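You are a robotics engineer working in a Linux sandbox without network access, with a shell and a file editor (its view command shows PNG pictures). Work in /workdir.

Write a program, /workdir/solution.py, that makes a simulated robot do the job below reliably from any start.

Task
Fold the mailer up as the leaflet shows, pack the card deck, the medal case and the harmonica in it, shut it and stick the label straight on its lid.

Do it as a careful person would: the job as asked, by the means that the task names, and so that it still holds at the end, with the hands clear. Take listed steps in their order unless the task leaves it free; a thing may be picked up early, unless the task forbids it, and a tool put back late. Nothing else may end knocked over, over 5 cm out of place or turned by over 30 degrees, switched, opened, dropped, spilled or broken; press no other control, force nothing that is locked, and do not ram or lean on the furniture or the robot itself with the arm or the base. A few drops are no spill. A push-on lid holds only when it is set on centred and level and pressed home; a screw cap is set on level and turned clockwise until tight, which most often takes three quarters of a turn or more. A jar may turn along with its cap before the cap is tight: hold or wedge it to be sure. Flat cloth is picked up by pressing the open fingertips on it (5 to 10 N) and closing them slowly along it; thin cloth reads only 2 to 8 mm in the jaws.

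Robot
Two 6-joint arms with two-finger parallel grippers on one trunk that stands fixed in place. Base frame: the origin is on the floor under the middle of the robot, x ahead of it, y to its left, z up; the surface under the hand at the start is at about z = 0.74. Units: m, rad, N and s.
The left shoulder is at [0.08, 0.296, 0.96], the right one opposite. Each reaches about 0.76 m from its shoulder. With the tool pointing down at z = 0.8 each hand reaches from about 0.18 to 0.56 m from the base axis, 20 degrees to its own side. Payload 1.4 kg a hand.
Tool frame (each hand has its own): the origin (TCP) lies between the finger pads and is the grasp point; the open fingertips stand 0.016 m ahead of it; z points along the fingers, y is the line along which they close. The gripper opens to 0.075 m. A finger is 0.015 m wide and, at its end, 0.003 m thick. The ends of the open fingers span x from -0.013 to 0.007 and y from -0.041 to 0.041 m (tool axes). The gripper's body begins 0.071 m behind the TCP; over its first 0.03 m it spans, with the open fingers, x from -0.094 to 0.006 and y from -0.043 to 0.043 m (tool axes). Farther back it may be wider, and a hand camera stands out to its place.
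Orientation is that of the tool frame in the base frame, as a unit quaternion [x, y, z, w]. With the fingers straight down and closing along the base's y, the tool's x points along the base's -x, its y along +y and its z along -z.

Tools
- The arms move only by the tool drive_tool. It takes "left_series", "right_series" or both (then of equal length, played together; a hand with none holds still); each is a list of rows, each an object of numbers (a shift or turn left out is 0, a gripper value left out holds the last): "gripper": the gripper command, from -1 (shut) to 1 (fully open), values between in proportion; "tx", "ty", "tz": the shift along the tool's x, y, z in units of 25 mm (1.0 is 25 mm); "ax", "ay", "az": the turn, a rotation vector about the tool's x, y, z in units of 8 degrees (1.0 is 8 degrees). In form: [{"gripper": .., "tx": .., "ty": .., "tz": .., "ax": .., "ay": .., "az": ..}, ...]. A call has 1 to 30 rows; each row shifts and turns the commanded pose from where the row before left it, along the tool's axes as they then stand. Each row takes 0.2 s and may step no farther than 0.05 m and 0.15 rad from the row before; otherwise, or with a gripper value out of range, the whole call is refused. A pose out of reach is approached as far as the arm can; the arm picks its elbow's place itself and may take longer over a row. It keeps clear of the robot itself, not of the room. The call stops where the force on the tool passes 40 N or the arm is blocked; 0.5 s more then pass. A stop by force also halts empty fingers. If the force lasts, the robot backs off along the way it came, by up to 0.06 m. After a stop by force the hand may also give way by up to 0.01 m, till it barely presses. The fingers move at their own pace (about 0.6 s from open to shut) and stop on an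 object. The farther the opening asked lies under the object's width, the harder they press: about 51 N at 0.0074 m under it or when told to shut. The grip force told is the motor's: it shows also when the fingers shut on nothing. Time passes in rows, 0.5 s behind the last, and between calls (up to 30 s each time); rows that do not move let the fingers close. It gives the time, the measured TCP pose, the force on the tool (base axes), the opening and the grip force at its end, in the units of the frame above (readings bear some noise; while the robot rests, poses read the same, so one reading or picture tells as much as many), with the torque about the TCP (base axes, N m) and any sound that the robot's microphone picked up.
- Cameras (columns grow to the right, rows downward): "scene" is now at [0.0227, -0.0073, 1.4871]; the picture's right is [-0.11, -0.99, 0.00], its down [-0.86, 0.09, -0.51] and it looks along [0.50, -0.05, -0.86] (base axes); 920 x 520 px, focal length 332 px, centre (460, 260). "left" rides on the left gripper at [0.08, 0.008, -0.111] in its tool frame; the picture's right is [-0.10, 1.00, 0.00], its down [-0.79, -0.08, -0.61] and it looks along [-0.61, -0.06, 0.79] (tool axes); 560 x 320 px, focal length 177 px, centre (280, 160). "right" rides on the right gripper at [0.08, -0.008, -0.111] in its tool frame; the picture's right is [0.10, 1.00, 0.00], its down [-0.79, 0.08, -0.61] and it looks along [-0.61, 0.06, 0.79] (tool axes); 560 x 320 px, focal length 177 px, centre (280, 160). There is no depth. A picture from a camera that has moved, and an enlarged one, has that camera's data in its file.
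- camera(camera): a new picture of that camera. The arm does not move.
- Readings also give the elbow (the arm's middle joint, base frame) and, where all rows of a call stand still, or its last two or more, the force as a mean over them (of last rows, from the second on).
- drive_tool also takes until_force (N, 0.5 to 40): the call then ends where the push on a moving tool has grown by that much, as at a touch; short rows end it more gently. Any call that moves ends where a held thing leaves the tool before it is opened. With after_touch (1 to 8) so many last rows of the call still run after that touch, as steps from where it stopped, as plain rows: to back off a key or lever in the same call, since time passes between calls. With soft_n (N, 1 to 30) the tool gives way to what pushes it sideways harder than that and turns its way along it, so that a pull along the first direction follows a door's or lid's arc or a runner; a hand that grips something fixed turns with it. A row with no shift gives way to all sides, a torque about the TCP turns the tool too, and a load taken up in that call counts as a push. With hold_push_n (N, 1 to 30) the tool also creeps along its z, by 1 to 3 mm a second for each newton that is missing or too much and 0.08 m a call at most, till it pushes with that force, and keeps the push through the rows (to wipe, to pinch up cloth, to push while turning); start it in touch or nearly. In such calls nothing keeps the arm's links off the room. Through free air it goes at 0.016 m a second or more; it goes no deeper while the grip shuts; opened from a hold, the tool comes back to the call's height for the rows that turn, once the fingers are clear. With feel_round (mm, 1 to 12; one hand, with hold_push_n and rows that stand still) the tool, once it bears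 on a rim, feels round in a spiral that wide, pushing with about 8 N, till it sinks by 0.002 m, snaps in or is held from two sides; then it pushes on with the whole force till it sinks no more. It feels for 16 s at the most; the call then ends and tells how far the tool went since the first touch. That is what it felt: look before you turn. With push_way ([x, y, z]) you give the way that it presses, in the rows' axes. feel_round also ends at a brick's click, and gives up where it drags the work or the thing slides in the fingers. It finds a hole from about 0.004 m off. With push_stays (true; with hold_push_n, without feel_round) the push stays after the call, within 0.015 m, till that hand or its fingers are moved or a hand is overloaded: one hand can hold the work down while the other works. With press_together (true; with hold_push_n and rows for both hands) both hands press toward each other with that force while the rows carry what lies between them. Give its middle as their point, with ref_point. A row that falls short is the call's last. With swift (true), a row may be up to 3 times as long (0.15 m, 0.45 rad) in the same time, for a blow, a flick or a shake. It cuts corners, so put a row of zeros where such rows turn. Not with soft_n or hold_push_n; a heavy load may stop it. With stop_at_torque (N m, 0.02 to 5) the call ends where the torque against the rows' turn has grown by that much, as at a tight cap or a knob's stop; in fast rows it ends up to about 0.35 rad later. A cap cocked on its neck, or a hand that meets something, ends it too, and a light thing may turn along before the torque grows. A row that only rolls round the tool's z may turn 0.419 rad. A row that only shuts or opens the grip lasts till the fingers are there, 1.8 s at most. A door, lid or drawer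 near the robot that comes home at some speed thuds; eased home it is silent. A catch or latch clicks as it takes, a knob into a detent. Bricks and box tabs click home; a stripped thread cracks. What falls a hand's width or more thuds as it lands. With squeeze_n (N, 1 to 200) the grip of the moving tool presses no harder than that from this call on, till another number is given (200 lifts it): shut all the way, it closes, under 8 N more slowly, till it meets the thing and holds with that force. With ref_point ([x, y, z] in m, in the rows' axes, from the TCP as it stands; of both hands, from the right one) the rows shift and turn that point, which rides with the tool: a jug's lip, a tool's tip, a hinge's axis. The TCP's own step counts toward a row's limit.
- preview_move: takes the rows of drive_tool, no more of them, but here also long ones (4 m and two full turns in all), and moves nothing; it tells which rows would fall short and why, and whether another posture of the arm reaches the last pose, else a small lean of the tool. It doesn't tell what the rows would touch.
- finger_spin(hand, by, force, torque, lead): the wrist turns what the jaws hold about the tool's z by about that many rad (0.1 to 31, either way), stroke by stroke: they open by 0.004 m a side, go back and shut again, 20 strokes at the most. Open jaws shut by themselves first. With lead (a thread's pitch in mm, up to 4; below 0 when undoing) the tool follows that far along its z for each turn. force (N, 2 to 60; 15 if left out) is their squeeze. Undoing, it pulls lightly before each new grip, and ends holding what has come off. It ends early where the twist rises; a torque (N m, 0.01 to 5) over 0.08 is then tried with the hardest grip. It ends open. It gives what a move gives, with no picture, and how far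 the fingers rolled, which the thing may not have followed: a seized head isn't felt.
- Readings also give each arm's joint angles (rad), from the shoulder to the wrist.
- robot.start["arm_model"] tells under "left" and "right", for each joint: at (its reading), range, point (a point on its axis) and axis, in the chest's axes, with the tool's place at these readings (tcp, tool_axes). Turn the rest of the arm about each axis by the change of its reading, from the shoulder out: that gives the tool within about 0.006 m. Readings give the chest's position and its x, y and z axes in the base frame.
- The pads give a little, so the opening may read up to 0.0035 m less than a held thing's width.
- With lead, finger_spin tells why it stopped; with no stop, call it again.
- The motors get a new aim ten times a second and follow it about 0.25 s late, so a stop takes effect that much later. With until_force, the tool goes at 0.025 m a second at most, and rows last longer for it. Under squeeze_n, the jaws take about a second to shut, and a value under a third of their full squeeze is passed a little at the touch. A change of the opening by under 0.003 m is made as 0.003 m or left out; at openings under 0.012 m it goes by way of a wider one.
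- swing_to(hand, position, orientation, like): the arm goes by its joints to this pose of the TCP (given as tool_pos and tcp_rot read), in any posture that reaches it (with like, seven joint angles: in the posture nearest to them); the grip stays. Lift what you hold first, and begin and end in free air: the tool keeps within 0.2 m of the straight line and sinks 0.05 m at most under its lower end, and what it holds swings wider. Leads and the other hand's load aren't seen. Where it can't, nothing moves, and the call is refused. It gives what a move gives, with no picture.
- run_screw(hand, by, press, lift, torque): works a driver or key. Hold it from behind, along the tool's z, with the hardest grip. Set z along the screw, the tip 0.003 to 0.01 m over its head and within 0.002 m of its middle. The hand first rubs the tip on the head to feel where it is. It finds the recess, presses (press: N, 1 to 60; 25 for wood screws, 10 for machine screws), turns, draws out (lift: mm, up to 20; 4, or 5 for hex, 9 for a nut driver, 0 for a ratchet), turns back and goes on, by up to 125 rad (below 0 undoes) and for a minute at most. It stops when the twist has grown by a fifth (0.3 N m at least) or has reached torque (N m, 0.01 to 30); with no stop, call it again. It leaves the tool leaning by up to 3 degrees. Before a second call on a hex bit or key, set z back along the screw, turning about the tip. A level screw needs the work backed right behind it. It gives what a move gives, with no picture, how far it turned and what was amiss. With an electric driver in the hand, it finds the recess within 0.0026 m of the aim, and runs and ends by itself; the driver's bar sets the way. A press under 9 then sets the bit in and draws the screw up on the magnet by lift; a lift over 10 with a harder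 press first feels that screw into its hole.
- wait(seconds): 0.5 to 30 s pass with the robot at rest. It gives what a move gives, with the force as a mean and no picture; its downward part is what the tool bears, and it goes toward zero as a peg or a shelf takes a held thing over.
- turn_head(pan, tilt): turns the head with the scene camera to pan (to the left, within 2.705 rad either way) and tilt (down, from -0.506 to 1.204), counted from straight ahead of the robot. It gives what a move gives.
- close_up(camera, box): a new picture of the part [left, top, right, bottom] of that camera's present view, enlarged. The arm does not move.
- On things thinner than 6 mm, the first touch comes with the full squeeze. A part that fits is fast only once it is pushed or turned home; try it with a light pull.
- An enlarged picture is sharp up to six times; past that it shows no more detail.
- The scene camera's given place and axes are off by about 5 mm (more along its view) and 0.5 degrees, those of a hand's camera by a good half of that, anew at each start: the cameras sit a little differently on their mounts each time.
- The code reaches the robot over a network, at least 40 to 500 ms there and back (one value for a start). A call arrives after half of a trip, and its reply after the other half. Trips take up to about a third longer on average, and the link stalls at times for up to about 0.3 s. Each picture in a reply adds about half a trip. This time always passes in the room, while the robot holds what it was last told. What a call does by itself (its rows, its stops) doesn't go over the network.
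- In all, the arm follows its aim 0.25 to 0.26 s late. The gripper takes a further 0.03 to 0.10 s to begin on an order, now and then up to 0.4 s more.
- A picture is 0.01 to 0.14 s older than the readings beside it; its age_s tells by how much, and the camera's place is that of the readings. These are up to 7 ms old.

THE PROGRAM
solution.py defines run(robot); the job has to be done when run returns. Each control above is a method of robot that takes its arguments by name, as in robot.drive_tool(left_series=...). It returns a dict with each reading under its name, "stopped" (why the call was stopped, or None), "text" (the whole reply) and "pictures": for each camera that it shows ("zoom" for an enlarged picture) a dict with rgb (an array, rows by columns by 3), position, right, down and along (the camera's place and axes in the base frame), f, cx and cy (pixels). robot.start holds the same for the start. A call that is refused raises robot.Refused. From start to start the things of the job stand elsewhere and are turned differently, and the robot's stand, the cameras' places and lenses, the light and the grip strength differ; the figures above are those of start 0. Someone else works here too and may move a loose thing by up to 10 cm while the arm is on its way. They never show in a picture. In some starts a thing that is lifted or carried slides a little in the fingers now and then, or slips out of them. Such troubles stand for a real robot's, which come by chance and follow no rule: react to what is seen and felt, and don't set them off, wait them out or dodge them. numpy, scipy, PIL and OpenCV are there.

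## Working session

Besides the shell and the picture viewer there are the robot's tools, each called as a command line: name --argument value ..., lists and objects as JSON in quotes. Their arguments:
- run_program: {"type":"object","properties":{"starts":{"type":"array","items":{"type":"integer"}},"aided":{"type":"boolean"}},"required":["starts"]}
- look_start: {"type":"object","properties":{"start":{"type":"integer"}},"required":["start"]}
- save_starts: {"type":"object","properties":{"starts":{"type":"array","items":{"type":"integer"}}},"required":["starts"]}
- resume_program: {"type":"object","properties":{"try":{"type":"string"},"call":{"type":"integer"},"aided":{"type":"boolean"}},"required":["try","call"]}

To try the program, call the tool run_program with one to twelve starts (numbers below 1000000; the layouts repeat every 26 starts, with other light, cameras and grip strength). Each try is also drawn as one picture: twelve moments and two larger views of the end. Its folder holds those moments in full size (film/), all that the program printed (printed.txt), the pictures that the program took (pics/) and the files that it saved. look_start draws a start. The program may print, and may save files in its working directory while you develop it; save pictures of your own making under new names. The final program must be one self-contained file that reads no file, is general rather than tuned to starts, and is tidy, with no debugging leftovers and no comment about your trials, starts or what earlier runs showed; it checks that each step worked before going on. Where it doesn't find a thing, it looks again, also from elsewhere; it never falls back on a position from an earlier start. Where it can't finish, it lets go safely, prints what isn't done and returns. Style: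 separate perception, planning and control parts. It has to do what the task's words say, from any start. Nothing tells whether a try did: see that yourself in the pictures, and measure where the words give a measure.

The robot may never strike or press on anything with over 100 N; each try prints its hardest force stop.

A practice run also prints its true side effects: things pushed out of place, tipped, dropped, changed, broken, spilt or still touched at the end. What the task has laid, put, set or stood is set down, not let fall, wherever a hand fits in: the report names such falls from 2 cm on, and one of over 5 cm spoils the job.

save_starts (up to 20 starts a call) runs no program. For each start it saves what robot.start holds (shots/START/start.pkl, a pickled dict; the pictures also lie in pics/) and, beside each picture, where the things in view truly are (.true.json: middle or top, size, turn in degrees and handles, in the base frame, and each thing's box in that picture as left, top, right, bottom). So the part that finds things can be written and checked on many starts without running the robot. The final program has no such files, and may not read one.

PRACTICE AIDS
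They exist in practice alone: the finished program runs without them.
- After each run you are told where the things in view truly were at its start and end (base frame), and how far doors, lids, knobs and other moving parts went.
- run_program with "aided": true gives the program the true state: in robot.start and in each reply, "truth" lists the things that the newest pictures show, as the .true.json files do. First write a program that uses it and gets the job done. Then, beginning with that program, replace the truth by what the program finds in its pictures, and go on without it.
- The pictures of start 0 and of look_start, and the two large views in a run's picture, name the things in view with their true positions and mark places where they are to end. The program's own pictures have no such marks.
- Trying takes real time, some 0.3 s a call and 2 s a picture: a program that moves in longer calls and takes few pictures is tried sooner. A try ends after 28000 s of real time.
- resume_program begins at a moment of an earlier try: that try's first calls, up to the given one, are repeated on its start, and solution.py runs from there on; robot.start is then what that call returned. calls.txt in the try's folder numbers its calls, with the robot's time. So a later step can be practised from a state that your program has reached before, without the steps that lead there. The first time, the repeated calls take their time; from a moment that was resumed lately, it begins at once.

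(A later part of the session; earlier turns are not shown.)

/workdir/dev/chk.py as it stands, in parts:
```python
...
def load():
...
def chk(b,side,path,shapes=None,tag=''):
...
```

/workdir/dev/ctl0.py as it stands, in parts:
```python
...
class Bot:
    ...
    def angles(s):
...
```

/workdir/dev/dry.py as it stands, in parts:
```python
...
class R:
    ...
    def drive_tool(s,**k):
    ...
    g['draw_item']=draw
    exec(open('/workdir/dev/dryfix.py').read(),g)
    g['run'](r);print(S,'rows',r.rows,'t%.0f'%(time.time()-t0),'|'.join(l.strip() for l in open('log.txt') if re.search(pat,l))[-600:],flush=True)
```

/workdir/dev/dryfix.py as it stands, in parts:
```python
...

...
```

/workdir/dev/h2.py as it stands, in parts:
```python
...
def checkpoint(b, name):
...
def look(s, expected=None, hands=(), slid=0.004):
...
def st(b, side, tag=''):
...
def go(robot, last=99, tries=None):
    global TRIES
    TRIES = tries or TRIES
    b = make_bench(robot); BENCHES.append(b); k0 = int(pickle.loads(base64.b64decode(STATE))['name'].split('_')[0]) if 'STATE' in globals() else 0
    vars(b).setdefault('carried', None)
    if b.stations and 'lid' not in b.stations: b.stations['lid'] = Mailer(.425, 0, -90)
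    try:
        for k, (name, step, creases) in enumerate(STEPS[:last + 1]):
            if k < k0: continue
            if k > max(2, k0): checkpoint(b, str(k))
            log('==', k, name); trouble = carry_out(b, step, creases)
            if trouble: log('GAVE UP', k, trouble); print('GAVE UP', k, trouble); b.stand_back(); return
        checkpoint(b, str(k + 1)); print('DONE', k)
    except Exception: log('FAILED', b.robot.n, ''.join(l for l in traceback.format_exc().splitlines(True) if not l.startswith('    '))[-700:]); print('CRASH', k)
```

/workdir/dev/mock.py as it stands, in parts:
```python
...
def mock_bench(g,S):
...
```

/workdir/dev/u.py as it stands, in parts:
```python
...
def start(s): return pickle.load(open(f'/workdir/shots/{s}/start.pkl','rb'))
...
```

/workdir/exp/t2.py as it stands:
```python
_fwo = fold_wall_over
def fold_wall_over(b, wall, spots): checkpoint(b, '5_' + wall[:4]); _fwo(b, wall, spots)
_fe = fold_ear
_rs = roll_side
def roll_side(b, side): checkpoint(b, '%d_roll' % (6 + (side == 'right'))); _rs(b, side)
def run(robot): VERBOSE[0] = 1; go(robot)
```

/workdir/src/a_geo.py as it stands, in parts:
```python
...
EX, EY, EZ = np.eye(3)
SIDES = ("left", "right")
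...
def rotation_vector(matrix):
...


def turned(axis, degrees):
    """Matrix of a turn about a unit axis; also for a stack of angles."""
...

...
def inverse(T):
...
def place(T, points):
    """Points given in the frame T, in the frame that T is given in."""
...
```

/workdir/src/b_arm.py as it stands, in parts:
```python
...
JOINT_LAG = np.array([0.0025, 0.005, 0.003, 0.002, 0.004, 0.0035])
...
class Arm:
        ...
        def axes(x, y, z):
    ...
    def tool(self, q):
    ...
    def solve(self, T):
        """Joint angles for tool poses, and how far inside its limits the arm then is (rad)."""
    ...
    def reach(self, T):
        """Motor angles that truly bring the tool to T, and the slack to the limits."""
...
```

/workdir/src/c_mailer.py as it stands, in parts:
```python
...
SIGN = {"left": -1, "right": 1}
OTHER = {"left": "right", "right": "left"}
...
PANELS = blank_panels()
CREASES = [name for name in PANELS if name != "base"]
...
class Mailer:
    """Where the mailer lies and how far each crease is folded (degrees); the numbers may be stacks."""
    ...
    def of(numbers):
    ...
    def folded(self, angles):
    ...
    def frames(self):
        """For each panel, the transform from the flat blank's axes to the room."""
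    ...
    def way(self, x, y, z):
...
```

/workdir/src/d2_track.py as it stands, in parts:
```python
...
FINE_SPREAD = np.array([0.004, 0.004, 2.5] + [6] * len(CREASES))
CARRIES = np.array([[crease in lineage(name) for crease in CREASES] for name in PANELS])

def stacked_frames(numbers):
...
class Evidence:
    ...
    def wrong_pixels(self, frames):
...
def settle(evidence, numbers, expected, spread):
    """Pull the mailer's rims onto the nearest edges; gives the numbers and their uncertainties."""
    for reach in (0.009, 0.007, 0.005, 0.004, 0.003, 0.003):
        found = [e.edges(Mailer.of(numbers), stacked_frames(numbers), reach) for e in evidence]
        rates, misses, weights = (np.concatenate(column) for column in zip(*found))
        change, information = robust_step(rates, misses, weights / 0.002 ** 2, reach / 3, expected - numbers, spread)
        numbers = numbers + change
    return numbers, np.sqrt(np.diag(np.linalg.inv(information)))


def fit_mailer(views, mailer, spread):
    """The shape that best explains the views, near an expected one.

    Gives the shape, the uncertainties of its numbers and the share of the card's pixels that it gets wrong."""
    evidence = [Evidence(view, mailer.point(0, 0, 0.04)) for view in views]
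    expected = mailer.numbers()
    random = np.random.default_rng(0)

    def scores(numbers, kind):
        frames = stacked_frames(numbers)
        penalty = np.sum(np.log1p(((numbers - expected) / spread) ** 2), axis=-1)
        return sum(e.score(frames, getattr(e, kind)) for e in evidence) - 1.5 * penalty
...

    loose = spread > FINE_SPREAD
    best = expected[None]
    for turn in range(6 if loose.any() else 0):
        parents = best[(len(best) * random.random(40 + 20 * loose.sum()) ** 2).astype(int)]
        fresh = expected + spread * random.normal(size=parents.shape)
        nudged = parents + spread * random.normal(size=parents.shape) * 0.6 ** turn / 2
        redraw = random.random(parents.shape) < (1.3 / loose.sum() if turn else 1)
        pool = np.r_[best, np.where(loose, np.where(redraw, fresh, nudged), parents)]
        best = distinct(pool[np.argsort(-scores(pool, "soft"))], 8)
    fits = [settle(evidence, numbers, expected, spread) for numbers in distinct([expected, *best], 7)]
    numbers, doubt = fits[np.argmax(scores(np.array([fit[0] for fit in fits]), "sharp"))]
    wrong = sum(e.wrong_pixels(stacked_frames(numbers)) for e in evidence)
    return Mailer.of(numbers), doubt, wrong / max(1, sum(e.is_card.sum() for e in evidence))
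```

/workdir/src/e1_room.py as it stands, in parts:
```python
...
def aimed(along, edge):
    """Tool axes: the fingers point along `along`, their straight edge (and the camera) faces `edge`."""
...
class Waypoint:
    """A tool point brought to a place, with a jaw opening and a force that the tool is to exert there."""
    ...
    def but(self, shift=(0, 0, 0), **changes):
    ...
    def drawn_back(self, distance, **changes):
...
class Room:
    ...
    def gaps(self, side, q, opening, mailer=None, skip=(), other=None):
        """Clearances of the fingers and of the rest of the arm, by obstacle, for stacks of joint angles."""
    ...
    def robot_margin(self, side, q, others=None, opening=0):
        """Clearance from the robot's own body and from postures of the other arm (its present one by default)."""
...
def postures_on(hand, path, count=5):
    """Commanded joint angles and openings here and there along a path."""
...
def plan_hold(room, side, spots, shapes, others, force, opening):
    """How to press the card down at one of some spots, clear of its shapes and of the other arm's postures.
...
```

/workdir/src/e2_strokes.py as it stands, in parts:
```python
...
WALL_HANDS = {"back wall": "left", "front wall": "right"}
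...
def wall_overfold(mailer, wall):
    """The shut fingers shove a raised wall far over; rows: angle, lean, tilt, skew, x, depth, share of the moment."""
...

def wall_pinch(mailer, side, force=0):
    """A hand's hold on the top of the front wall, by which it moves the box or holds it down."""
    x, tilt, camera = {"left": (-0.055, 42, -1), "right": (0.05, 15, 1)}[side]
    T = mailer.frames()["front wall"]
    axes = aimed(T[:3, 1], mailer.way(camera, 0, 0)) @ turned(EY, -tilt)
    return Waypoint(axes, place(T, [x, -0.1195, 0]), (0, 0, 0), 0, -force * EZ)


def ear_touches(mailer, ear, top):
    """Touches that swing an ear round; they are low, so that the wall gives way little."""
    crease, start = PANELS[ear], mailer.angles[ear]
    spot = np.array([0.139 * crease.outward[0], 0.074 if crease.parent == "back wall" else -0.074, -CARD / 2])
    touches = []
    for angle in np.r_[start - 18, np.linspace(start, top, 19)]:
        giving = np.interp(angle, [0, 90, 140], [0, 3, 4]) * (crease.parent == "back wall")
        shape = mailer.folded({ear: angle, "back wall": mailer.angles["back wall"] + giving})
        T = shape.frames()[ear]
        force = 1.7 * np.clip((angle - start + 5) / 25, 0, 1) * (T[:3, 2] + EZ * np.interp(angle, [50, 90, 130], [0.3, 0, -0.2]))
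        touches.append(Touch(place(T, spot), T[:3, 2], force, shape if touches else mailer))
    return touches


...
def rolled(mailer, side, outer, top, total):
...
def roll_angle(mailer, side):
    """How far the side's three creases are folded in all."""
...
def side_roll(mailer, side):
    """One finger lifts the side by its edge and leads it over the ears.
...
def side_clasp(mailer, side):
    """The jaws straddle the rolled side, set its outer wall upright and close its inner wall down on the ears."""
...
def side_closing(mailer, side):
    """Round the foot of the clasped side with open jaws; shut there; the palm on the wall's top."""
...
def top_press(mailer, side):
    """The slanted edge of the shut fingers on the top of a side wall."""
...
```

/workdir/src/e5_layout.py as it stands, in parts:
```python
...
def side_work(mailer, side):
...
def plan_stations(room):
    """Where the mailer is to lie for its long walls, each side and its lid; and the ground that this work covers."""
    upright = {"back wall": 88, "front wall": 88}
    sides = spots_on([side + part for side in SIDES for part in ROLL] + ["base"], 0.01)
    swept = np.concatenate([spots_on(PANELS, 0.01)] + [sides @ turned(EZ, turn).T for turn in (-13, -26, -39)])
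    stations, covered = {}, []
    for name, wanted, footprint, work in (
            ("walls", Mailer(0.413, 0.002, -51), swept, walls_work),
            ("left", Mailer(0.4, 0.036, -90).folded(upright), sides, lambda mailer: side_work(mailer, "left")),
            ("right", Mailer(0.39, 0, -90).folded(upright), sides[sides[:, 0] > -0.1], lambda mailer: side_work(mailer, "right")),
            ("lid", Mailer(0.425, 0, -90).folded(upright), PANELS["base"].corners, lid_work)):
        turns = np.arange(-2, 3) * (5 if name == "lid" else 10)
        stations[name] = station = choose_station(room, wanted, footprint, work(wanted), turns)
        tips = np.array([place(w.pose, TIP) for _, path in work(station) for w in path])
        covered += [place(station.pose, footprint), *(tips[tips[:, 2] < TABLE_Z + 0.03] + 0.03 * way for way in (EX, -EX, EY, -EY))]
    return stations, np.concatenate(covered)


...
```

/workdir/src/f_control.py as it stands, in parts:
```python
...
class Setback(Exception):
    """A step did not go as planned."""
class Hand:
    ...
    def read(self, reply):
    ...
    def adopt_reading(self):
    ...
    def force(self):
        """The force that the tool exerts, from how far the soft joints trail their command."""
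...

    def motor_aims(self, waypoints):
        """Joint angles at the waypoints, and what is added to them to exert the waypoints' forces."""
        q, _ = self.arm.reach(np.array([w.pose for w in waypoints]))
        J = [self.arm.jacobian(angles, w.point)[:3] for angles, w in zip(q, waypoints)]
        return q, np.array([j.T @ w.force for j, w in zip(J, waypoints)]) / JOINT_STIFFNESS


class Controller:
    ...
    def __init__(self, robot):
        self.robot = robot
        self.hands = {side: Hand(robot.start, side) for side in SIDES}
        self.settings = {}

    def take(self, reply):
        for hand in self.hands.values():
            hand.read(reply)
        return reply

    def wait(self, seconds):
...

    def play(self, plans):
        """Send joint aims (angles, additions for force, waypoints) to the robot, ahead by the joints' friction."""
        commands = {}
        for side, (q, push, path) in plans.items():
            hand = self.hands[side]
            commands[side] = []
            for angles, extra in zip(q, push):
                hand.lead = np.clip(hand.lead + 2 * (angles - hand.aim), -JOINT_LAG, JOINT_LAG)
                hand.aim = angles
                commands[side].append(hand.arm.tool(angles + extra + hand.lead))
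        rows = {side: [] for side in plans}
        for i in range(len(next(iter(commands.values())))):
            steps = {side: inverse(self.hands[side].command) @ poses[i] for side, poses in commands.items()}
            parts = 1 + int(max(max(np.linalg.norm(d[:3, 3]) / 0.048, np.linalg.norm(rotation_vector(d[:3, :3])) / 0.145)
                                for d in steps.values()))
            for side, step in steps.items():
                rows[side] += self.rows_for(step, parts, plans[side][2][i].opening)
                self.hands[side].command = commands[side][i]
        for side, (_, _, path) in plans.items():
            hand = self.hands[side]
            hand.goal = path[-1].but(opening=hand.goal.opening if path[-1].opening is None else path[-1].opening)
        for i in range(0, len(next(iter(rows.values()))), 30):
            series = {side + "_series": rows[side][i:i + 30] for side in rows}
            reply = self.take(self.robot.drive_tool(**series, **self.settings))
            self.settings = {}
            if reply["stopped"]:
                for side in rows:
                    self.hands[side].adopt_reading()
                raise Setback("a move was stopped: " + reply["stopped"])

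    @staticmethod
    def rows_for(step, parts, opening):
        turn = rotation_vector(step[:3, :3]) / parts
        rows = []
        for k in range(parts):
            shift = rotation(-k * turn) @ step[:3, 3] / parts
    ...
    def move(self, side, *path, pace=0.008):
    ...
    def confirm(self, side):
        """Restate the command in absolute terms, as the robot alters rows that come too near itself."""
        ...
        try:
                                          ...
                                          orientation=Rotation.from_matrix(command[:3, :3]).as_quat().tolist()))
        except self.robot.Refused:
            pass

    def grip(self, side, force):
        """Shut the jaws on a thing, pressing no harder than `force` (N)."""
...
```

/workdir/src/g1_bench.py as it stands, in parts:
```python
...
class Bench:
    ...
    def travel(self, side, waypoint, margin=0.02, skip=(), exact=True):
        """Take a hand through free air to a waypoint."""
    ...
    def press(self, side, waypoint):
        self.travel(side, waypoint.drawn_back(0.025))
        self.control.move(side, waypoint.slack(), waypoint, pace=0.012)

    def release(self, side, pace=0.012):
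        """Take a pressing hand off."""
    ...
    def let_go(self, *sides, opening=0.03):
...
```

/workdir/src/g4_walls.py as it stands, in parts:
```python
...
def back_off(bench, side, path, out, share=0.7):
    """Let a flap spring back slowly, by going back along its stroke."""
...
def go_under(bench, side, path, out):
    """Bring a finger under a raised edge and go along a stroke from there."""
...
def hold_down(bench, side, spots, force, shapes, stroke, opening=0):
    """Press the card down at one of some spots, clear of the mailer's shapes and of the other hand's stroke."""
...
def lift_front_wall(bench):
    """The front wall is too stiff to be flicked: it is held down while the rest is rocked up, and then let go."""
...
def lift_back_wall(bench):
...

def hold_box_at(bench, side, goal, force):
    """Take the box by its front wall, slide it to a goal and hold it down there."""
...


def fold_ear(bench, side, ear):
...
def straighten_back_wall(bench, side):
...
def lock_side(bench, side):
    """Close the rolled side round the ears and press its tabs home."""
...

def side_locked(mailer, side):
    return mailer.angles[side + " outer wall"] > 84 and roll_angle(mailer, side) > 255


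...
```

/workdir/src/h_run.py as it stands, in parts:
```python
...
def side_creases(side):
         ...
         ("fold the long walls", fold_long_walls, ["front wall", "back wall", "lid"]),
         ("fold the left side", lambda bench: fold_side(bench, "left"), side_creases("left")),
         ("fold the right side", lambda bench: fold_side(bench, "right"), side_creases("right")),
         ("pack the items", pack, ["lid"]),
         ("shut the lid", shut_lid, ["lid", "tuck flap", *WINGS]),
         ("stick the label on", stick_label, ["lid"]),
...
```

```bash
cd /workdir && cat > dev/q5.py <<'E'
import sys;sys.path.insert(0,'/workdir/dev')
from chk import *
g=load();globals().update(g);b=mock_bench(g,3);room=b.room
for yaw in (-31,-41,-51,-61):
    m=Mailer(.413,0,yaw).folded({'back wall':80,'front wall':14});room.mailer=m
    shapes=[m.folded({'front wall':a}) for a in np.linspace(14,142,4)]
    path=wall_overfold(m,'front wall');others=postures_on(b.hands['right'],path)
    for spots in ([(-.18,0),(-.195,0),(-.21,0)],[(-.12,0.01),(-.14,0.01),(-.16,0.01)],[(-.08,.03),(-.1,.03)]):
      for op in(.06,.04):
        w,mg=plan_hold(room,'left',place(m.pose,[(x,y,.0015) for x,y in spots]),shapes,others,19,op)
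        I=inverse(m.pose);print(yaw,op,'m%.0f'%(mg*1e3),np.round(place(I,w.target),3),'F%.0f'%w.force[2],np.round(I[:3,:3]@w.axes[:,2],2),np.round(I[:3,:3]@w.axes[:,0],2))
def pinch(m,x,tilt,camera,force):
    T=m.frames()['front wall'];return Waypoint(aimed(T[:3,1],m.way(camera,0,0))@turned(EY,-tilt),place(T,[x,-.1195,0]),(0,0,0),0,-force*EZ)
for side,st in(('left',Mailer(.4,.036,-90)),('right',Mailer(.39,0,-90))):
    m=st.folded({'back wall':82,'front wall':88});H=OTHER[side];room.mailer=m
    others=[]
    for path in(side_roll(m,side)[-12:],side_clasp(rolled(m,side,50,48,110),side)[-6:],[w.but(force=-24*EZ*(k==2)) for k,w in enumerate(side_closing(m,side))]):
        others+=postures_on(b.hands[side],path,3)
    for cam in(1,-1):
      for x in(.03,.05,.07,.082):
        row=[]
        for tilt in(-45,-30,-15,0,15,25,35,45,55):
            w=pinch(m,SIGN[H]*x,tilt,cam,15);q,push=b.hands[H].motor_aims([w]);s=min(b.hands[H].arm.reach(w.pose)[1],b.hands[H].arm.solve(b.hands[H].arm.tool(q+push))[1][0])
            G=room.gaps(H,q[0],.03,skip=['arm','front wall',H+' front ear'])
            row.append('%4.0f/%3.0f/%3.0f/%2.0f'%(1e3*min(room.robot_margin(H,a[0],others) for a in(q,q+push)),s*100,1e3*min(min(v) for v in G.values()),abs(push).max()*100))
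        print(H,cam,x,*row)
E
python3 dev/q5.py
```

```text
-31 0.06 m25 [-0.21  0.    0.  ] F-16 [ 0.18 -0.47 -0.87] [ 0.31 -0.81  0.5 ]
-31 0.04 m25 [-0.21  0.    0.  ] F-16 [ 0.18 -0.47 -0.87] [ 0.31 -0.81  0.5 ]
-31 0.06 m15 [-0.16  0.01  0.  ] F-19 [ 0.22 -0.26 -0.94] [-0.62  0.71 -0.34]
-31 0.04 m15 [-0.16  0.01  0.  ] F-19 [ 0.22 -0.26 -0.94] [-0.62  0.71 -0.34]
-31 0.06 m-6 [-0.1   0.03  0.  ] F-19 [ 0.34  0.07 -0.94] [-0.92 -0.18 -0.34]
-31 0.04 m-5 [-0.1   0.03  0.  ] F-19 [ 0.34  0.07 -0.94] [-0.92 -0.18 -0.34]
-41 0.06 m25 [-0.21 -0.    0.  ] F-19 [ 0.13 -0.11 -0.98] [-0.77  0.62 -0.17]
-41 0.04 m25 [-0.21 -0.    0.  ] F-19 [ 0.13 -0.11 -0.98] [-0.77  0.62 -0.17]
-41 0.06 m14 [-0.16  0.01  0.  ] F-19 [ 0.27 -0.22 -0.94] [-0.73  0.59 -0.34]
-41 0.04 m18 [-0.16  0.01  0.  ] F-19 [ 0.27 -0.22 -0.94] [-0.73  0.59 -0.34]
-41 0.06 m-5 [-0.08  0.03  0.  ] F-19 [ 0.47  0.18 -0.87] [-0.81 -0.31 -0.5 ]
-41 0.04 m-4 [-0.08  0.03  0.  ] F-19 [ 0.47  0.18 -0.87] [-0.81 -0.31 -0.5 ]
-51 0.06 m25 [-0.21  0.    0.  ] F-19 [ 0.15 -0.08 -0.98] [-0.86  0.48 -0.17]
-51 0.04 m25 [-0.21  0.    0.  ] F-19 [ 0.15 -0.08 -0.98] [-0.86  0.48 -0.17]
-51 0.06 m14 [-0.16  0.01  0.  ] F-19 [ 0.3  -0.17 -0.94] [-0.82  0.46 -0.34]
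-51 0.04 m13 [-0.16  0.01  0.  ] F-19 [ 0.3  -0.17 -0.94] [-0.82  0.46 -0.34]
-51 0.06 m-6 [-0.1   0.03  0.  ] F-19 [ 0.34  0.07 -0.94] [-0.92 -0.18 -0.34]
-51 0.04 m-5 [-0.1   0.03  0.  ] F-19 [ 0.34  0.07 -0.94] [-0.92 -0.18 -0.34]
-61 0.06 m25 [-0.21  0.    0.  ] F-19 [ 0.34  0.01 -0.94] [-0.94 -0.02 -0.34]
-61 0.04 m25 [-0.2  0.   0. ] F-19 [ 0.34  0.01 -0.94] [-0.94 -0.02 -0.34]
-61 0.06 m5 [-0.14  0.01  0.  ] F-19 [ 0.47 -0.16 -0.87] [-0.82  0.28 -0.5 ]
-61 0.04 m6 [-0.14  0.01  0.  ] F-19 [ 0.27 -0.22 -0.94] [ 0.73 -0.59  0.34]
-61 0.06 m-5 [-0.08  0.03  0.  ] F-19 [ 0.47  0.18 -0.87] [-0.81 -0.31 -0.5 ]
-61 0.04 m-5 [-0.08  0.03  0.  ] F-19 [ 0.47  0.18 -0.87] [-0.81 -0.31 -0.5 ]
right 1 0.03  -90/-73/-12/26  -78/-29/ -0/20  -83/ 28/ 28/12  -84/ 63/ 41/ 7  -59/ 92/ 43/ 7  -27/108/ 43/ 8   -0/ 97/ 44/12   15/ 84/ 45/15   28/ 72/ 36/17
right 1 0.05  -85/-46/-12/26  -83/ -6/ 16/19  -87/ 36/ 31/12  -89/ 68/ 44/ 7  -39/ 95/ 43/ 7   -9/106/ 43/ 7   19/ 92/ 44/11   34/ 79/ 45/14   47/ 68/ 36/16
right 1 0.07  -82/-45/-12/25  -85/  7/ 36/19  -86/ 42/ 43/12  -68/ 72/ 44/ 7  -20/ 97/ 43/ 7   11/100/ 43/ 7   36/ 87/ 44/11   53/ 75/ 45/13   67/ 65/ 36/15
right 1 0.082  -83/-37/ -2/25  -91/ 13/ 44/19  -81/ 46/ 43/12  -56/ 75/ 44/ 7   -8/ 99/ 43/ 7   23/ 97/ 43/ 7   47/ 84/ 44/10   64/ 73/ 45/13   79/ 64/ 36/15
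right -1 0.03   34/-18/ 32/17   -1/-16/ 44/14  -32/-20/ 43/11  -45/-28/ 44/ 7  -66/-38/ 43/ 7  -80/-46/ 41/ 7  -89/-55/ 18/12  -87/-64/ -7/17  -86/-75/-12/22
right -1 0.05   53/-12/ 32/18   17/-11/ 44/15  -14/-16/ 43/10  -32/-24/ 44/ 7  -50/-34/ 43/ 7  -65/-43/ 39/ 7  -81/-52/ 16/12  -87/-62/ -8/17  -85/-73/-21/22
right -1 0.07   72/ -5/ 32/19   35/ -5/ 44/15    4/-11/ 43/10  -18/-19/ 44/ 7  -35/-31/ 43/ 7  -48/-40/ 38/ 7  -68/-49/ 15/11  -84/-60/ -2/17  -92/-71/ -4/21
right -1 0.082   83/ -0/ 32/19   46/ -2/ 44/15   14/ -8/ 43/10   -9/-17/ 44/ 7  -34/-28/ 43/ 7  -36/-37/ 37/ 7  -57/-47/ 16/11  -77/-58/ 10/16  -87/-70/  8/21
left 1 0.03   28/ -8/ 32/18   -7/ -8/ 44/15  -36/-13/ 43/10  -45/-22/ 44/ 7  -66/-33/ 43/ 7  -83/-42/ 41/ 7  -94/-52/ 18/12  -88/-62/ -7/17  -82/-73/-22/22
left 1 0.05   47/  0/ 32/19   11/ -2/ 44/15  -18/ -8/ 43/10  -35/-17/ 44/ 6  -50/-29/ 43/ 7  -69/-39/ 39/ 6  -83/-49/ 16/11  -85/-59/ -8/16  -85/-71/-22/21
left 1 0.07   66/  9/ 32/20   29/  5/ 44/16   -2/ -2/ 43/11  -22/-13/ 44/ 6  -35/-25/ 43/ 6  -51/-35/ 38/ 6  -68/-45/ 15/11  -82/-57/ -2/16  -86/-69/ -4/21
left 1 0.082   77/ 14/ 32/21   40/  9/ 44/16    8/  1/ 43/11  -13/ -9/ 44/ 6  -33/-23/ 43/ 6  -39/-32/ 37/ 6  -55/-43/ 16/11  -78/-55/ 10/16  -85/-67/  8/21
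left -1 0.03  -78/-46/-12/26  -82/  7/  6/19  -84/ 43/ 28/12  -89/ 73/ 41/ 7  -60/ 99/ 43/ 7  -33/ 97/ 43/ 7   -8/ 84/ 44/11    9/ 72/ 45/14   26/ 62/ 36/16
left -1 0.05  -81/-25/  5/25  -81/ 16/ 16/19  -83/ 49/ 31/12  -88/ 77/ 44/ 6  -43/101/ 43/ 7  -14/ 92/ 43/ 7   11/ 79/ 44/10   28/ 68/ 45/13   46/ 59/ 36/15
left -1 0.07  -87/-11/  6/25  -83/ 24/ 36/19  -87/ 54/ 43/11  -70/ 81/ 44/ 6  -25/100/ 43/ 6    7/ 87/ 43/ 7   31/ 75/ 44/10   48/ 65/ 45/12   66/ 57/ 36/13
left -1 0.082  -86/ -4/  5/25  -87/ 28/ 44/18  -83/ 57/ 43/11  -58/ 82/ 44/ 6  -13/ 96/ 43/ 6   20/ 84/ 43/ 7   43/ 73/ 44/ 9   60/ 64/ 45/11   77/ 56/ 36/13
```

```bash
cd /workdir && cat > dev/q5.py <<'E'
import sys;sys.path.insert(0,'/workdir/dev')
from chk import *
g=load();globals().update(g);b=mock_bench(g,3);room=b.room
def pinch(m,x,tilt,camera,force):
    T=m.frames()['front wall'];return Waypoint(aimed(T[:3,1],m.way(camera,0,0))@turned(EY,-tilt),place(T,[x,-.1195,0]),(0,0,0),0,-force*EZ)
for H in SIDES:
  for pos in((.413,0),(.37,0),(.44,0.05),(.40,.12)):
    row=[]
    for yaw in(-11,-21,-31,-41,-51,-61,-71,-90,-100,-110,-130):
        m=Mailer(*pos,yaw).folded({'back wall':80,'front wall':82});room.mailer=m
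        w=pinch(m,SIGN[H]*.055,42,SIGN[H],0);q,s=b.hands[H].arm.reach(w.pose)
        G=room.gaps(H,q,.03,skip=['arm','front wall',H+' front ear']);row.append('%3.0f/%3.0f'%(s*100,1e3*min(min(v) for v in G.values())))
    print(H,pos,*row)
E
python3 dev/q5.py; grep -h plan_stations /tmp/dry*/log.txt runs/072*/log.txt | sort | uniq -c | tail -30
```

```text
left (0.413, 0)  92/ 16 101/ 14  93/ 17  80/ 26  71/ 41  65/ 44  64/ 44  73/ 44  84/ 44  59/ 44   4/ 44
left (0.37, 0)  88/-10  96/-10  84/-10  71/ -6  61/  4  54/ 22  51/ 43  56/ 44  66/ 44  67/ 44   9/ 44
left (0.44, 0.05)  98/ 40  93/ 38  80/ 41  70/ 44  63/ 44  60/ 44  62/ 44  77/ 44  67/ 44  38/ 44 -14/ 44
left (0.4, 0.12)  71/  5  57/  4  46/  7  37/ 15  33/ 29  32/ 44  36/ 44  57/ 44  41/ 44  12/ 44 -34/ 44
right (0.413, 0) -71/ 13 -56/ 41 -38/ 44 -18/ 44   6/ 44  33/ 44  62/ 44  73/ 44  66/ 44  64/ 44  72/ 39
right (0.37, 0) -68/ 44 -52/ 44 -34/ 44 -13/ 44  12/ 44  40/ 44  70/ 44  57/ 44  51/ 44  51/ 41  62/  3
right (0.44, 0.05) -93/ 11 -49/ 13 -30/ 35  -8/ 44  18/ 44  45/ 44  73/ 44  95/ 44  89/ 44  88/ 44  98/ 44
right (0.4, 0.12) -85/  8 -31/ 10 -10/ 41  15/ 44  42/ 44  70/ 44  92/ 44 101/ 44  99/ 44 101/ 44 118/ 25
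      1   plan_stations  (0.41 0.00 -41.00) (0.40 0.04 -90.00) (0.39 0.00 -90.00) (0.41 -0.03 -95.00)
      3   plan_stations  (0.41 0.00 -41.00) (0.40 0.04 -90.00) (0.39 0.00 -90.00) (0.41 0.00 -90.00)
      1   plan_stations  (0.41 0.00 -41.00) (0.40 0.04 -90.00) (0.39 0.00 -90.00) (0.42 -0.03 -95.00)
      1   plan_stations  (0.41 0.00 -41.00) (0.40 0.04 -90.00) (0.39 0.00 -90.00) (0.42 0.00 -90.00)
      1   plan_stations  (0.41 0.00 -41.00) (0.40 0.04 -90.00) (0.39 0.00 -90.00) (0.44 -0.01 -95.00)
      2   plan_stations  (0.41 0.00 -51.00) (0.40 0.04 -90.00) (0.39 0.00 -90.00)
      1   plan_stations  (0.41 0.06 -41.00) (0.40 0.05 -90.00) (0.41 0.11 -80.00) (0.41 0.00 -90.00)
```

```bash
cd /workdir; grep -l "GAVE UP 8" /tmp/dry*/log.txt | head; cat exp/p4.py 2>/dev/null | cut -c1-260 | head -60
```

```text
def bites(points, ways):
    """Tool poses in the flat blank's axes that bite a panel at points, pointing along ways (deg)."""
    return np.array([frame(A, np.array([*p, 0]) - A @ PAD) for p in points for a in ways for d in [turned(EZ, a) @ EX] for f in (1, -1) for A in [aimed(d, f * np.cross(EZ, d))]])
def plan_clamp(room, side, panel, G, states, others=(), down=0, opening=.024):
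    arm = room.hands[side].arm; score = np.full(len(G), .025); why = np.zeros(len(G), object)
    def cut(live, v, name):
        idx = np.flatnonzero(live); why[idx[v < score[idx]]] = name; score[idx] = np.minimum(score[idx], v)
    for k, m in enumerate(states):
        q, slack = arm.reach(m.frames()[panel] @ G); cut(score > -9, slack * .08, 'slack%d' % k); live = score > min(0, np.sort(score)[-8:][0] - 1e-9); q = q[live]
        qc = q - down * arm.jacobian(q, PAD)[:, 2] / JOINT_STIFFNESS; o = opening if k == 0 else .003
        for n, (f, r) in room.gaps(side, q, o, mailer=m, skip=['arm', panel]).items(): cut(live, np.minimum(f + .008, r), n + str(k))
        cut(live, room.gaps(side, q, o, mailer=m, skip=['arm'])['mailer'][1] + .01, 'palm')
        for a in (q, qc): cut(live, room.robot_margin(side, a, others), 'robot')
    k = np.argmax(score); log('   check clamp', side, panel, mm(score[k]), why[k], mm(place(G[k], PAD)), np.round(G[k][:3, 2], 2), np.round(G[k][:3, 0], 2))
    return G[k], score[k]
def biting(m, panel, G, **k): return held(m.frames()[panel] @ G, **k)
def clamp(b, side, panel, G, down=0, opening=.024):
    w = biting(b.m, panel, G, opening=opening)
    b.travel(side, w.but(-.04 * w.axes[:, 2])); b.c.move(side, w, pace=.012); b.c.move(side, *[w.but(opening=0)] * 4, w.but(opening=0, force=-down * EZ)); b.st(side, 'clamp')
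def unclamp(b, side, opening=.024):
    w = b.hands[side].goal.but(force=0 * EZ); b.c.move(side, w, *[w.but(opening=opening)] * 3, w.but(-.05 * w.axes[:, 2], opening=opening), pace=.012)
def front_bites(side): return bites([(SIGN[side] * x, -.114) for x in (.035, .05, .065)], range(30, 151, 15))
def wing_touches(m, P, top):
    name = P + ' lid wing'; a = m.angles[name]; l0 = m.angles['lid']
    T = sweep(m, name, (SIGN[P] * .138, .188), np.r_[a - 20, np.linspace(a, top, 19)], .14, a - 5, lambda x: {'lid': l0 + 7 * np.cos(np.radians(x)) * np.clip((x - a) / 14, 0, 1)}); T[0].mailer = m
    return T
def fold_wing(b, P, top=152, hold=10):
    name = P + ' lid wing'; m = b.m; path, margin = plan_pokes(b.room, P, wing_touches(m, P, top)); I = inverse(m.pose)[:3, :3]; see = dict(half=.16, at=(SIGN[P] * .05, .03, .11))
    log('   check wing', name, 'margin %.3f' % margin, [np.round(I @ w.axes[:, 2], 1).tolist() for w in path[::6]])
    b.travel(P, path[0]); b.c.move(P, *path[:10], pace=.01); b.look(**see, need={name: 70}); b.c.move(P, *path[10:], pace=.01); b.st(P, 'wing end'); b.look(**see, need={name: top}); b.c.wait(hold)
    w = path[len(path) // 2].but(force=0 * EZ)
    b.c.move(P, *[p.but(force=0 * EZ) for p in path[:len(path) // 2:-2]], w, w.but(-.04 * w.axes[:, 2]), pace=.015)
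    b.look('rest', **see, need={name: 90}); assume(b, **{name: 90})
def crank_tuck(b, P, top=150, hold=10):
    m = b.m; s = SIGN[P]; a = m.angles['tuck flap']; st = [m.folded({'tuck flap': x}) for x in np.linspace(a, top, 6)]; see = dict(half=.16, at=(0, .03, .15))
    G, _ = plan_clamp(b.room, P, 'tuck flap', bites([(s * x, y) for x in (.062, .068) for y in (.275, .287, .297)], [90 + s * d for d in range(60, 181, 10)]), st, None)
    clamp(b, P, 'tuck flap', G); path = [biting(m.folded({'tuck flap': x}), 'tuck flap', G, opening=0) for x in np.linspace(a, top, 16)]
    b.c.move(P, *path, pace=.012); b.st(P, 'cranked'); b.look(**see, need={'tuck flap': top}); b.c.wait(hold)
    b.c.move(P, *path[:8:-1], pace=.012); unclamp(b, P); b.look('rest', **see, need={'tuck flap': 85}); assume(b, tuck_flap=85)
```

```bash
cd /workdir && grep -ih "click\|thud\|sound" runs/*/log.txt runs/*/printed.txt 2>/dev/null | sed 's/TEXT [0-9]*//' | cut -c1-160 | sort | uniq -c | sort -rn | head; grep -il "click" runs/*/log.txt | tail -5; grep -h -B3 -A3 -i click $(grep -il "click" runs/*/log.txt | tail -2) | cut -c1-200 | head -40; for f in /tmp/dry*/log.txt; do grep -A8 "== 8" $f | cut -c1-120| grep -v LOOK | head -0; done; python3 - <<'E'
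import pickle
d=pickle.load(open('/workdir/shots/0/start.pkl','rb'));print(list(d))
E
```

```text
      2     heard: click, click
runs/047_start12/log.txt
runs/051_start12/log.txt
   check  left slack 1.04 {'mailer': (1, 33)}
199            l at=[-92.4  -4.1  73. ] miss=[-1.1  4.1  4. ] F=[-0.3 -0.6 -6.2] Fr=[ 0.9  0.  -7.9] w=0.0
  LOOK 200 down 0.405 0.056 -93.0 tilt 0 {'FW': 83.3, 'BW': 83.6, 'LID': -1.7, 'LFE': 89.5, 'LBE': 89.5, 'LOW': 89.7, 'LWT': 77.6, 'LIW': 101.8, 'RBE': 2.4}
   TEXT 201 heard: click, click
201            l at=[-92.3  -4.9  71.9] miss=[-1.2  4.9  5.1] F=[ -0.4  -0.5 -13.3] Fr=[ -0.3   0.3 -15.2] w=0.0
  LOOK 202 down 0.405 0.056 -93.0 tilt 0 {'FW': 85.1, 'BW': 84.6, 'LID': -2.9, 'LFE': 89.5, 'LBE': 89.5, 'LOW': 89.7, 'LWT': 80.3, 'LIW': 99.0, 'RBE': 2.4}
203            l at=[-91.7  -8.5  69.3] miss=[-1.8  8.5  7.7] F=[ -0.7  -0.8 -19.1] Fr=[  0.1  -1.  -19.3] w=0.0
--
  LOOK 268 4N 0.387 0.002 -89.0 tilt 0 {'FW': 88.3, 'BW': 88.3, 'LFE?': 89.5, 'LBE?': 89.5, 'LOW': 89.6, 'LWT': 90.7, 'LIW': 88.7, 'RFE': 89.6, 'RBE?': 89.5, 'ROW': 89.8, 'RWT': 74.8, 'RIW': 105.4}
   check [95.  25.8 12.6]
   check  right slack 0.85 {'table': (11, 41), 'mailer': (-6, 3)}
   TEXT 269 heard: click, click
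269            r at=[ 94.8 -38.8  80. ] miss=[ 0.6  2.1 -4. ] F=[ -0.7   1.4 -12.3] Fr=[-0.9  2.6 -9.9] w=9.4
  LOOK 270 down 0.387 0.002 -89.0 tilt 0 {'FW': 88.3, 'BW': 88.8, 'LFE?': 89.5, 'LBE?': 89.5, 'LOW': 89.6, 'LWT': 90.7, 'LIW': 88.7, 'RFE': 89.7, 'RBE?': 89.5, 'ROW': 90.1, 'RWT': 80.5, 'RIW': 99.8}
271            r at=[ 95.6 -38.7  79.4] miss=[-0.2  2.1 -3.4] F=[ -0.8   1.4 -20.2] Fr=[ -0.5   1.  -17.6] w=9.4
['stopped', 'text', 'time', 'left_tool_pos', 'left_tcp_rot', 'left_contact_force', 'left_wrist_torque', 'left_width', 'left_grip_force', 'left_joint angles', 'left_elbow', 'right_tool_pos', 'right_tcp_rot', 'right_contact_force', 'right_wrist_torque', 'right_width', 'right_grip_force', 'right_joint angles', 'right_elbow', 'chest position', 'chest axes', 'head pan, tilt', 'pictures', 'arm_model']
```

```bash
cd /workdir && cat > dev/ed.py <<'E'
def sub(f,old,new,n=1):
    f='/workdir/'+(f if '/' in f else 'src/'+f+'.py');s=open(f).read();assert s.count(old)>=1,(f,old);assert n==0 or s.count(old)==n,(f,s.count(old),old);open(f,'w').write(s.replace(old,new))
def between(f,a,b,new):
    f='/workdir/'+(f if '/' in f else 'src/'+f+'.py');s=open(f).read();i=s.index(a);j=s.index(b,i+1) if b else len(s);open(f,'w').write(s[:i]+new+s[j:])
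E
python3 - <<'E'
import sys;sys.path.insert(0,'/workdir/dev')
from ed import *
between('f_control','    def play(self','    @staticmethod','''    def play(self, plans):
        """Send joint aims (angles, additions for force, waypoints) to the robot."""
        rows = {side: [] for side in plans}
        for aims in zip(*(zip(*plan) for plan in plans.values())):
            hands = [self.hands[side] for side in plans]
            commands = [hand.command_for(q, push) for hand, (q, push, _) in zip(hands, aims)]
            steps = [inverse(hand.command) @ command for hand, command in zip(hands, commands)]
            parts = 1 + int(max(max(np.linalg.norm(step[:3, 3]) / 0.048, np.linalg.norm(rotation_vector(step[:3, :3])) / 0.145)
                                for step in steps))
            if len(rows[hands[0].side]) + parts > 30:
                self.send(rows)
                rows = {side: [] for side in plans}
            for hand, command, step, (_, _, goal) in zip(hands, commands, steps, aims):
                rows[hand.side] += self.rows_for(step, parts, goal.opening)
                hand.command = command
                hand.goal = goal.but(opening=hand.goal.opening if goal.opening is None else goal.opening)
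        self.send(rows)

    def send(self, rows):
        reply = self.take(self.robot.drive_tool(**{side + "_series": rows[side] for side in rows}, **self.settings))
        self.settings = {}
        trouble = reply["stopped"] and "a move was stopped: " + reply["stopped"]
        for side in rows:
            if not trouble and side + " hand out of reach" in reply["text"] and not self.confirm(side):
                trouble = f"the {side} hand does not get there"
        if trouble:
            for side in rows:
                self.hands[side].adopt_reading()
            raise Setback(trouble)

''')
sub('f_control','''        except self.robot.Refused:
            pass
''','''        except self.robot.Refused:
            return False
        return True
''')
sub('f_control','''    def motor_aims(self''','''    def command_for(self, q, push):
        """The tool pose to command for the next joint aim: ahead of it by the joints' friction."""
        self.lead = np.clip(self.lead + 2 * (q - self.aim), -JOINT_LAG, JOINT_LAG)
        self.aim = q
        return self.arm.tool(q + push + self.lead)

    def motor_aims(self''')
sub('f_control','''        self.settings = {}

    def take(self, reply):
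''','''        self.settings = {}
        self.clicks = 0

    def take(self, reply):
        self.clicks += sum(line.count("click") for line in reply["text"].splitlines() if line.startswith("heard"))
''')
between('e2_strokes','def wall_pinch','def ear_touches','''def wall_pinch(mailer, side, force=0):
    """A hand's hold on the top of the front wall, by which it moves the box or holds it down."""
    T = mailer.frames()["front wall"]
    axes = aimed(T[:3, 1], mailer.way(SIGN[side], 0, 0)) @ turned(EY, -42)
    return Waypoint(axes, place(T, [SIGN[side] * 0.055, -0.1195, 0]), (0, 0, 0), 0, -force * EZ)


''')
sub('e5_layout','''            ("left", Mailer(0.4, 0.036, -90).folded(upright), sides, lambda mailer: side_work(mailer, "left")),
            ("right", Mailer(0.39, 0, -90).folded(upright), sides[sides[:, 0] > -0.1], lambda mailer: side_work(mailer, "right")),
''','''            ("right", Mailer(0.395, 0, -90).folded(upright), sides, lambda mailer: side_work(mailer, "right")),
            ("left", Mailer(0.395, 0, -90).folded(upright), sides[sides[:, 0] < 0.1], lambda mailer: side_work(mailer, "left")),
''')
sub('h_run','''         ("fold the left side", lambda bench: fold_side(bench, "left"), side_creases("left")),
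         ("fold the right side", lambda bench: fold_side(bench, "right"), side_creases("right")),
''','''         ("fold the right side", lambda bench: fold_side(bench, "right"), side_creases("right")),
         ("fold the left side", lambda bench: fold_side(bench, "left"), side_creases("left")),
''')
sub('g1_bench','waypoint.drawn_back(0.025))','waypoint.drawn_back(0.04))')
sub('d2_track','''    wrong = sum(e.wrong_pixels(stacked_frames(numbers)) for e in evidence)
    return Mailer.of(numbers), doubt, wrong / max(1, sum(e.is_card.sum() for e in evidence))''','''    return Mailer.of(numbers), doubt, evidence[0].wrong_pixels(stacked_frames(numbers)) / max(1, evidence[0].is_card.sum())''')
sub('d2_track',"the share of the card's pixels that it gets wrong","the share of the card that it gets wrong in the first view")
sub('d2_track','''        numbers = numbers + change
''','''        numbers = np.maximum(numbers + change, LEAST)
''')
sub('d2_track','''        pool = np.r_[best, np.where(loose, np.where(redraw, fresh, nudged), parents)]''','''        pool = np.maximum(np.r_[best, np.where(loose, np.where(redraw, fresh, nudged), parents)], LEAST)''')
sub('d2_track','''CARRIES =''','''LEAST = np.array([-np.inf] * 3 + [-3 if PANELS[name].parent == "base" else -45 for name in CREASES])
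CARRIES =''')
between('g4_walls','def fold_wall_over','def hold_box_at','''def fold_wall_over(bench, wall):
    """One hand shoves the wall over while the other holds the mailer by a side, out of the wall's way."""
    side, mailer, out = WALL_HANDS[wall], bench.mailer, bench.mailer.way(*PANELS[wall].outward)
    if mailer.angles[wall] > 75:
        return
    shapes = [mailer.folded({wall: angle}) for angle in np.linspace(mailer.angles[wall], 142, 4)]
    spots = [(-SIGN[side] * x, y) for x, y in ((0.18, 0), (0.195, 0), (0.21, 0), (0.19, 0.015))]
    hold_down(bench, OTHER[side], spots, 19, shapes, wall_overfold(mailer, wall), 0.06)
    for _ in range(3):
        path = wall_overfold(bench.mailer, wall)
        go_under(bench, side, path, out)
        bench.control.wait(20)
        back_off(bench, side, path, out)
        bench.look({wall: (80, 15), **({"lid": (5, 8)} if wall == "back wall" else {})}, [side], 0.008)
        if bench.mailer.angles[wall] > 75:
            return bench.release(OTHER[side])
    raise Setback(f"the {wall} does not stay up")


def fold_long_walls(bench):
    """The back wall is folded over first: under its half-raised weight, a mailer with its front wall up would tip."""
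    lift_front_wall(bench)
    lift_back_wall(bench)
    fold_wall_over(bench, "back wall")
    fold_wall_over(bench, "front wall")


''')
between('g4_walls','def side_locked',None,'''def press_top(bench, side):
    press = top_press(bench.mailer, side)
    bench.travel(side, press.but(0.02 * EZ))
    bench.control.move(side, press, *[press.but(force=-24 * EZ)] * 2, press, press.but(0.04 * EZ))


def side_closed(mailer, side):
    return mailer.angles[side + " outer wall"] > 80 and roll_angle(mailer, side) > 245


def fold_side(bench, side):
    """Fold in a side's two ears and roll its double wall over them, till its two tabs have clicked home."""
    hold_box_at(bench, OTHER[side], bench.stations[side], 15)
    if roll_angle(bench.mailer, side) < 45:
        for ear in (" back ear", " front ear"):
            fold_ear(bench, side, side + ear)
        if bench.mailer.angles["back wall"] < 81:
            straighten_back_wall(bench, side)
        bench.control.clicks = 0
    for _ in range(3):
        if not side_closed(bench.mailer, side):
            roll_side(bench, side)
            lock_side(bench, side)
        if side_closed(bench.mailer, side):
            if bench.control.clicks < 2:
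                press_top(bench, side)
            return bench.let_go(OTHER[side])
    raise Setback(f"the {side} side does not lock")
''')
open('/workdir/exp/t2.py','w').write('''_fwo = fold_wall_over
def fold_wall_over(b, wall): checkpoint(b, '5_' + wall[:4]); _fwo(b, wall)
_rs = roll_side
def roll_side(b, side): checkpoint(b, '%d_roll' % (6 + (side == 'left'))); _rs(b, side)
def run(robot): VERBOSE[0] = 1; go(robot)
''')
sub('dev/h2.py',"    vars(b).setdefault('carried', None)\n","    vars(b.control).setdefault('clicks', 0)\n")
sub('dev/dryfix.py',"_n=[0]","_ls=lock_side\ndef lock_side(b,s): _ls(b,s);b.control.clicks+=2\n_n=[0]")
E
cat > dev/q5.py <<'E'
import sys;sys.path.insert(0,'/workdir/dev')
from chk import *
g=load();globals().update(g);b=mock_bench(g,3);room=b.room
for x in(.04,.025,-.025):
  g['EDGES']['front wall']=('front wall',(x,-.1315))
  for yaw in (-31,-41,-51,-61):
    m=Mailer(.413,0,yaw).folded({'back wall':80,'front wall':14});room.mailer=m
    shapes=[m.folded({'front wall':a}) for a in np.linspace(14,142,4)]
    path=wall_overfold(m,'front wall');others=postures_on(b.hands['right'],path);chk(b,'right',path,shapes,str((x,yaw)))
    w,mg=plan_hold(room,'left',place(m.pose,[(x,y,.0015) for x,y in [(-.18,0),(-.195,0),(-.21,0)]]),shapes,others,19,.06)
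    I=inverse(m.pose);print('    m%.0f'%(mg*1e3),np.round(place(I,w.target),3),'F%.0f'%w.force[2])
E
python3 dev/q5.py; grep -h -A1 "^  plan_transfer\|^  draw_item" $(grep -l "GAVE UP 8" /tmp/dry*/log.txt /dev/null) /dev/null | head; dev/mk dbg+all; (python3 dev/dry.py "[4]" "plan_transfer|draw|stations|GAVE" &  python3 dev/dry.py "[5]" "plan_transfer|draw|stations|GAVE"; wait)
```

```text
(0.04, -31) right slack -0.03@0 cmd -0.03 give 0.07 body 50 platform@0 n 28
    m25 [-0.21  0.    0.  ] F-16
(0.04, -41) right slack 0.26@0 cmd 0.26 give 0.07 body 18 platform@0 n 28
    m25 [-0.21 -0.    0.  ] F-19
(0.04, -51) right slack 0.34@0 cmd 0.34 give 0.08 body -1 platform@0 n 28
    m25 [-0.21  0.    0.  ] F-19
(0.04, -61) right slack 0.39@0 cmd 0.39 give 0.07 body -7 platform@0 n 28
    m25 [-0.21  0.    0.  ] F-19
(0.025, -31) right slack 0.02@0 cmd 0.02 give 0.07 body 37 platform@0 n 28
    m25 [-0.21  0.    0.  ] F-16
(0.025, -41) right slack 0.31@0 cmd 0.31 give 0.07 body 9 platform@0 n 28
    m25 [-0.2  0.   0. ] F-19
(0.025, -51) right slack 0.35@0 cmd 0.35 give 0.08 body -5 platform@0 n 28
    m25 [-0.21  0.    0.  ] F-19
(0.025, -61) right slack 0.42@0 cmd 0.42 give 0.07 body -9 platform@0 n 28
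    m25 [-0.21  0.    0.  ] F-19
(-0.025, -31) right slack 0.19@0 cmd 0.19 give 0.07 body 3 platform@0 n 28
    m25 [-0.21  0.    0.  ] F-16
(-0.025, -41) right slack 0.32@0 cmd 0.32 give 0.08 body -9 platform@0 n 28
    m25 [-0.21 -0.    0.  ] F-17
(-0.025, -51) right slack 0.40@0 cmd 0.40 give 0.07 body -21 platform@0 n 28
    m25 [-0.21  0.    0.  ] F-19
(-0.025, -61) right slack 0.54@0 cmd 0.54 give 0.07 body -33 platform@0 n 28
    m25 [-0.21  0.    0.  ] F-19
DONE 11
5 rows 3058 t35 plan_stations  (0.41 0.00 -41.00) (0.40 0.00 -90.00) (0.40 0.00 -90.00) (0.41 0.00 -90.00)|plan_transfer  medal case left m20 to (0.46 0.32)|plan_transfer  card deck left m6 to (0.41 0.00)|plan_transfer  medal case left m19 to (0.41 0.00)|plan_transfer  harmonica right m18 to (0.41 0.00)
GAVE UP 8 the left hand has no clear way
4 rows 2425 t90 d has no clear way < draw draw_item press tr travel|plan_transfer  medal case left m-14 to (0.41 0.00)|SETBACK 229 the left hand has no clear way < draw draw_item press tr travel|plan_transfer  medal case left m-14 to (0.41 0.00)|SETBACK 233 the left hand has no clear way < draw draw_item press tr travel|plan_transfer  medal case left m-14 to (0.41 0.00)|SETBACK 237 the left hand has no clear way < draw draw_item press tr travel|plan_transfer  medal case left m-14 to (0.41 0.00)|SETBACK 241 the left hand has no clear way < draw draw_item press tr travel|GAVE UP 8 the left hand has no clear way
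```

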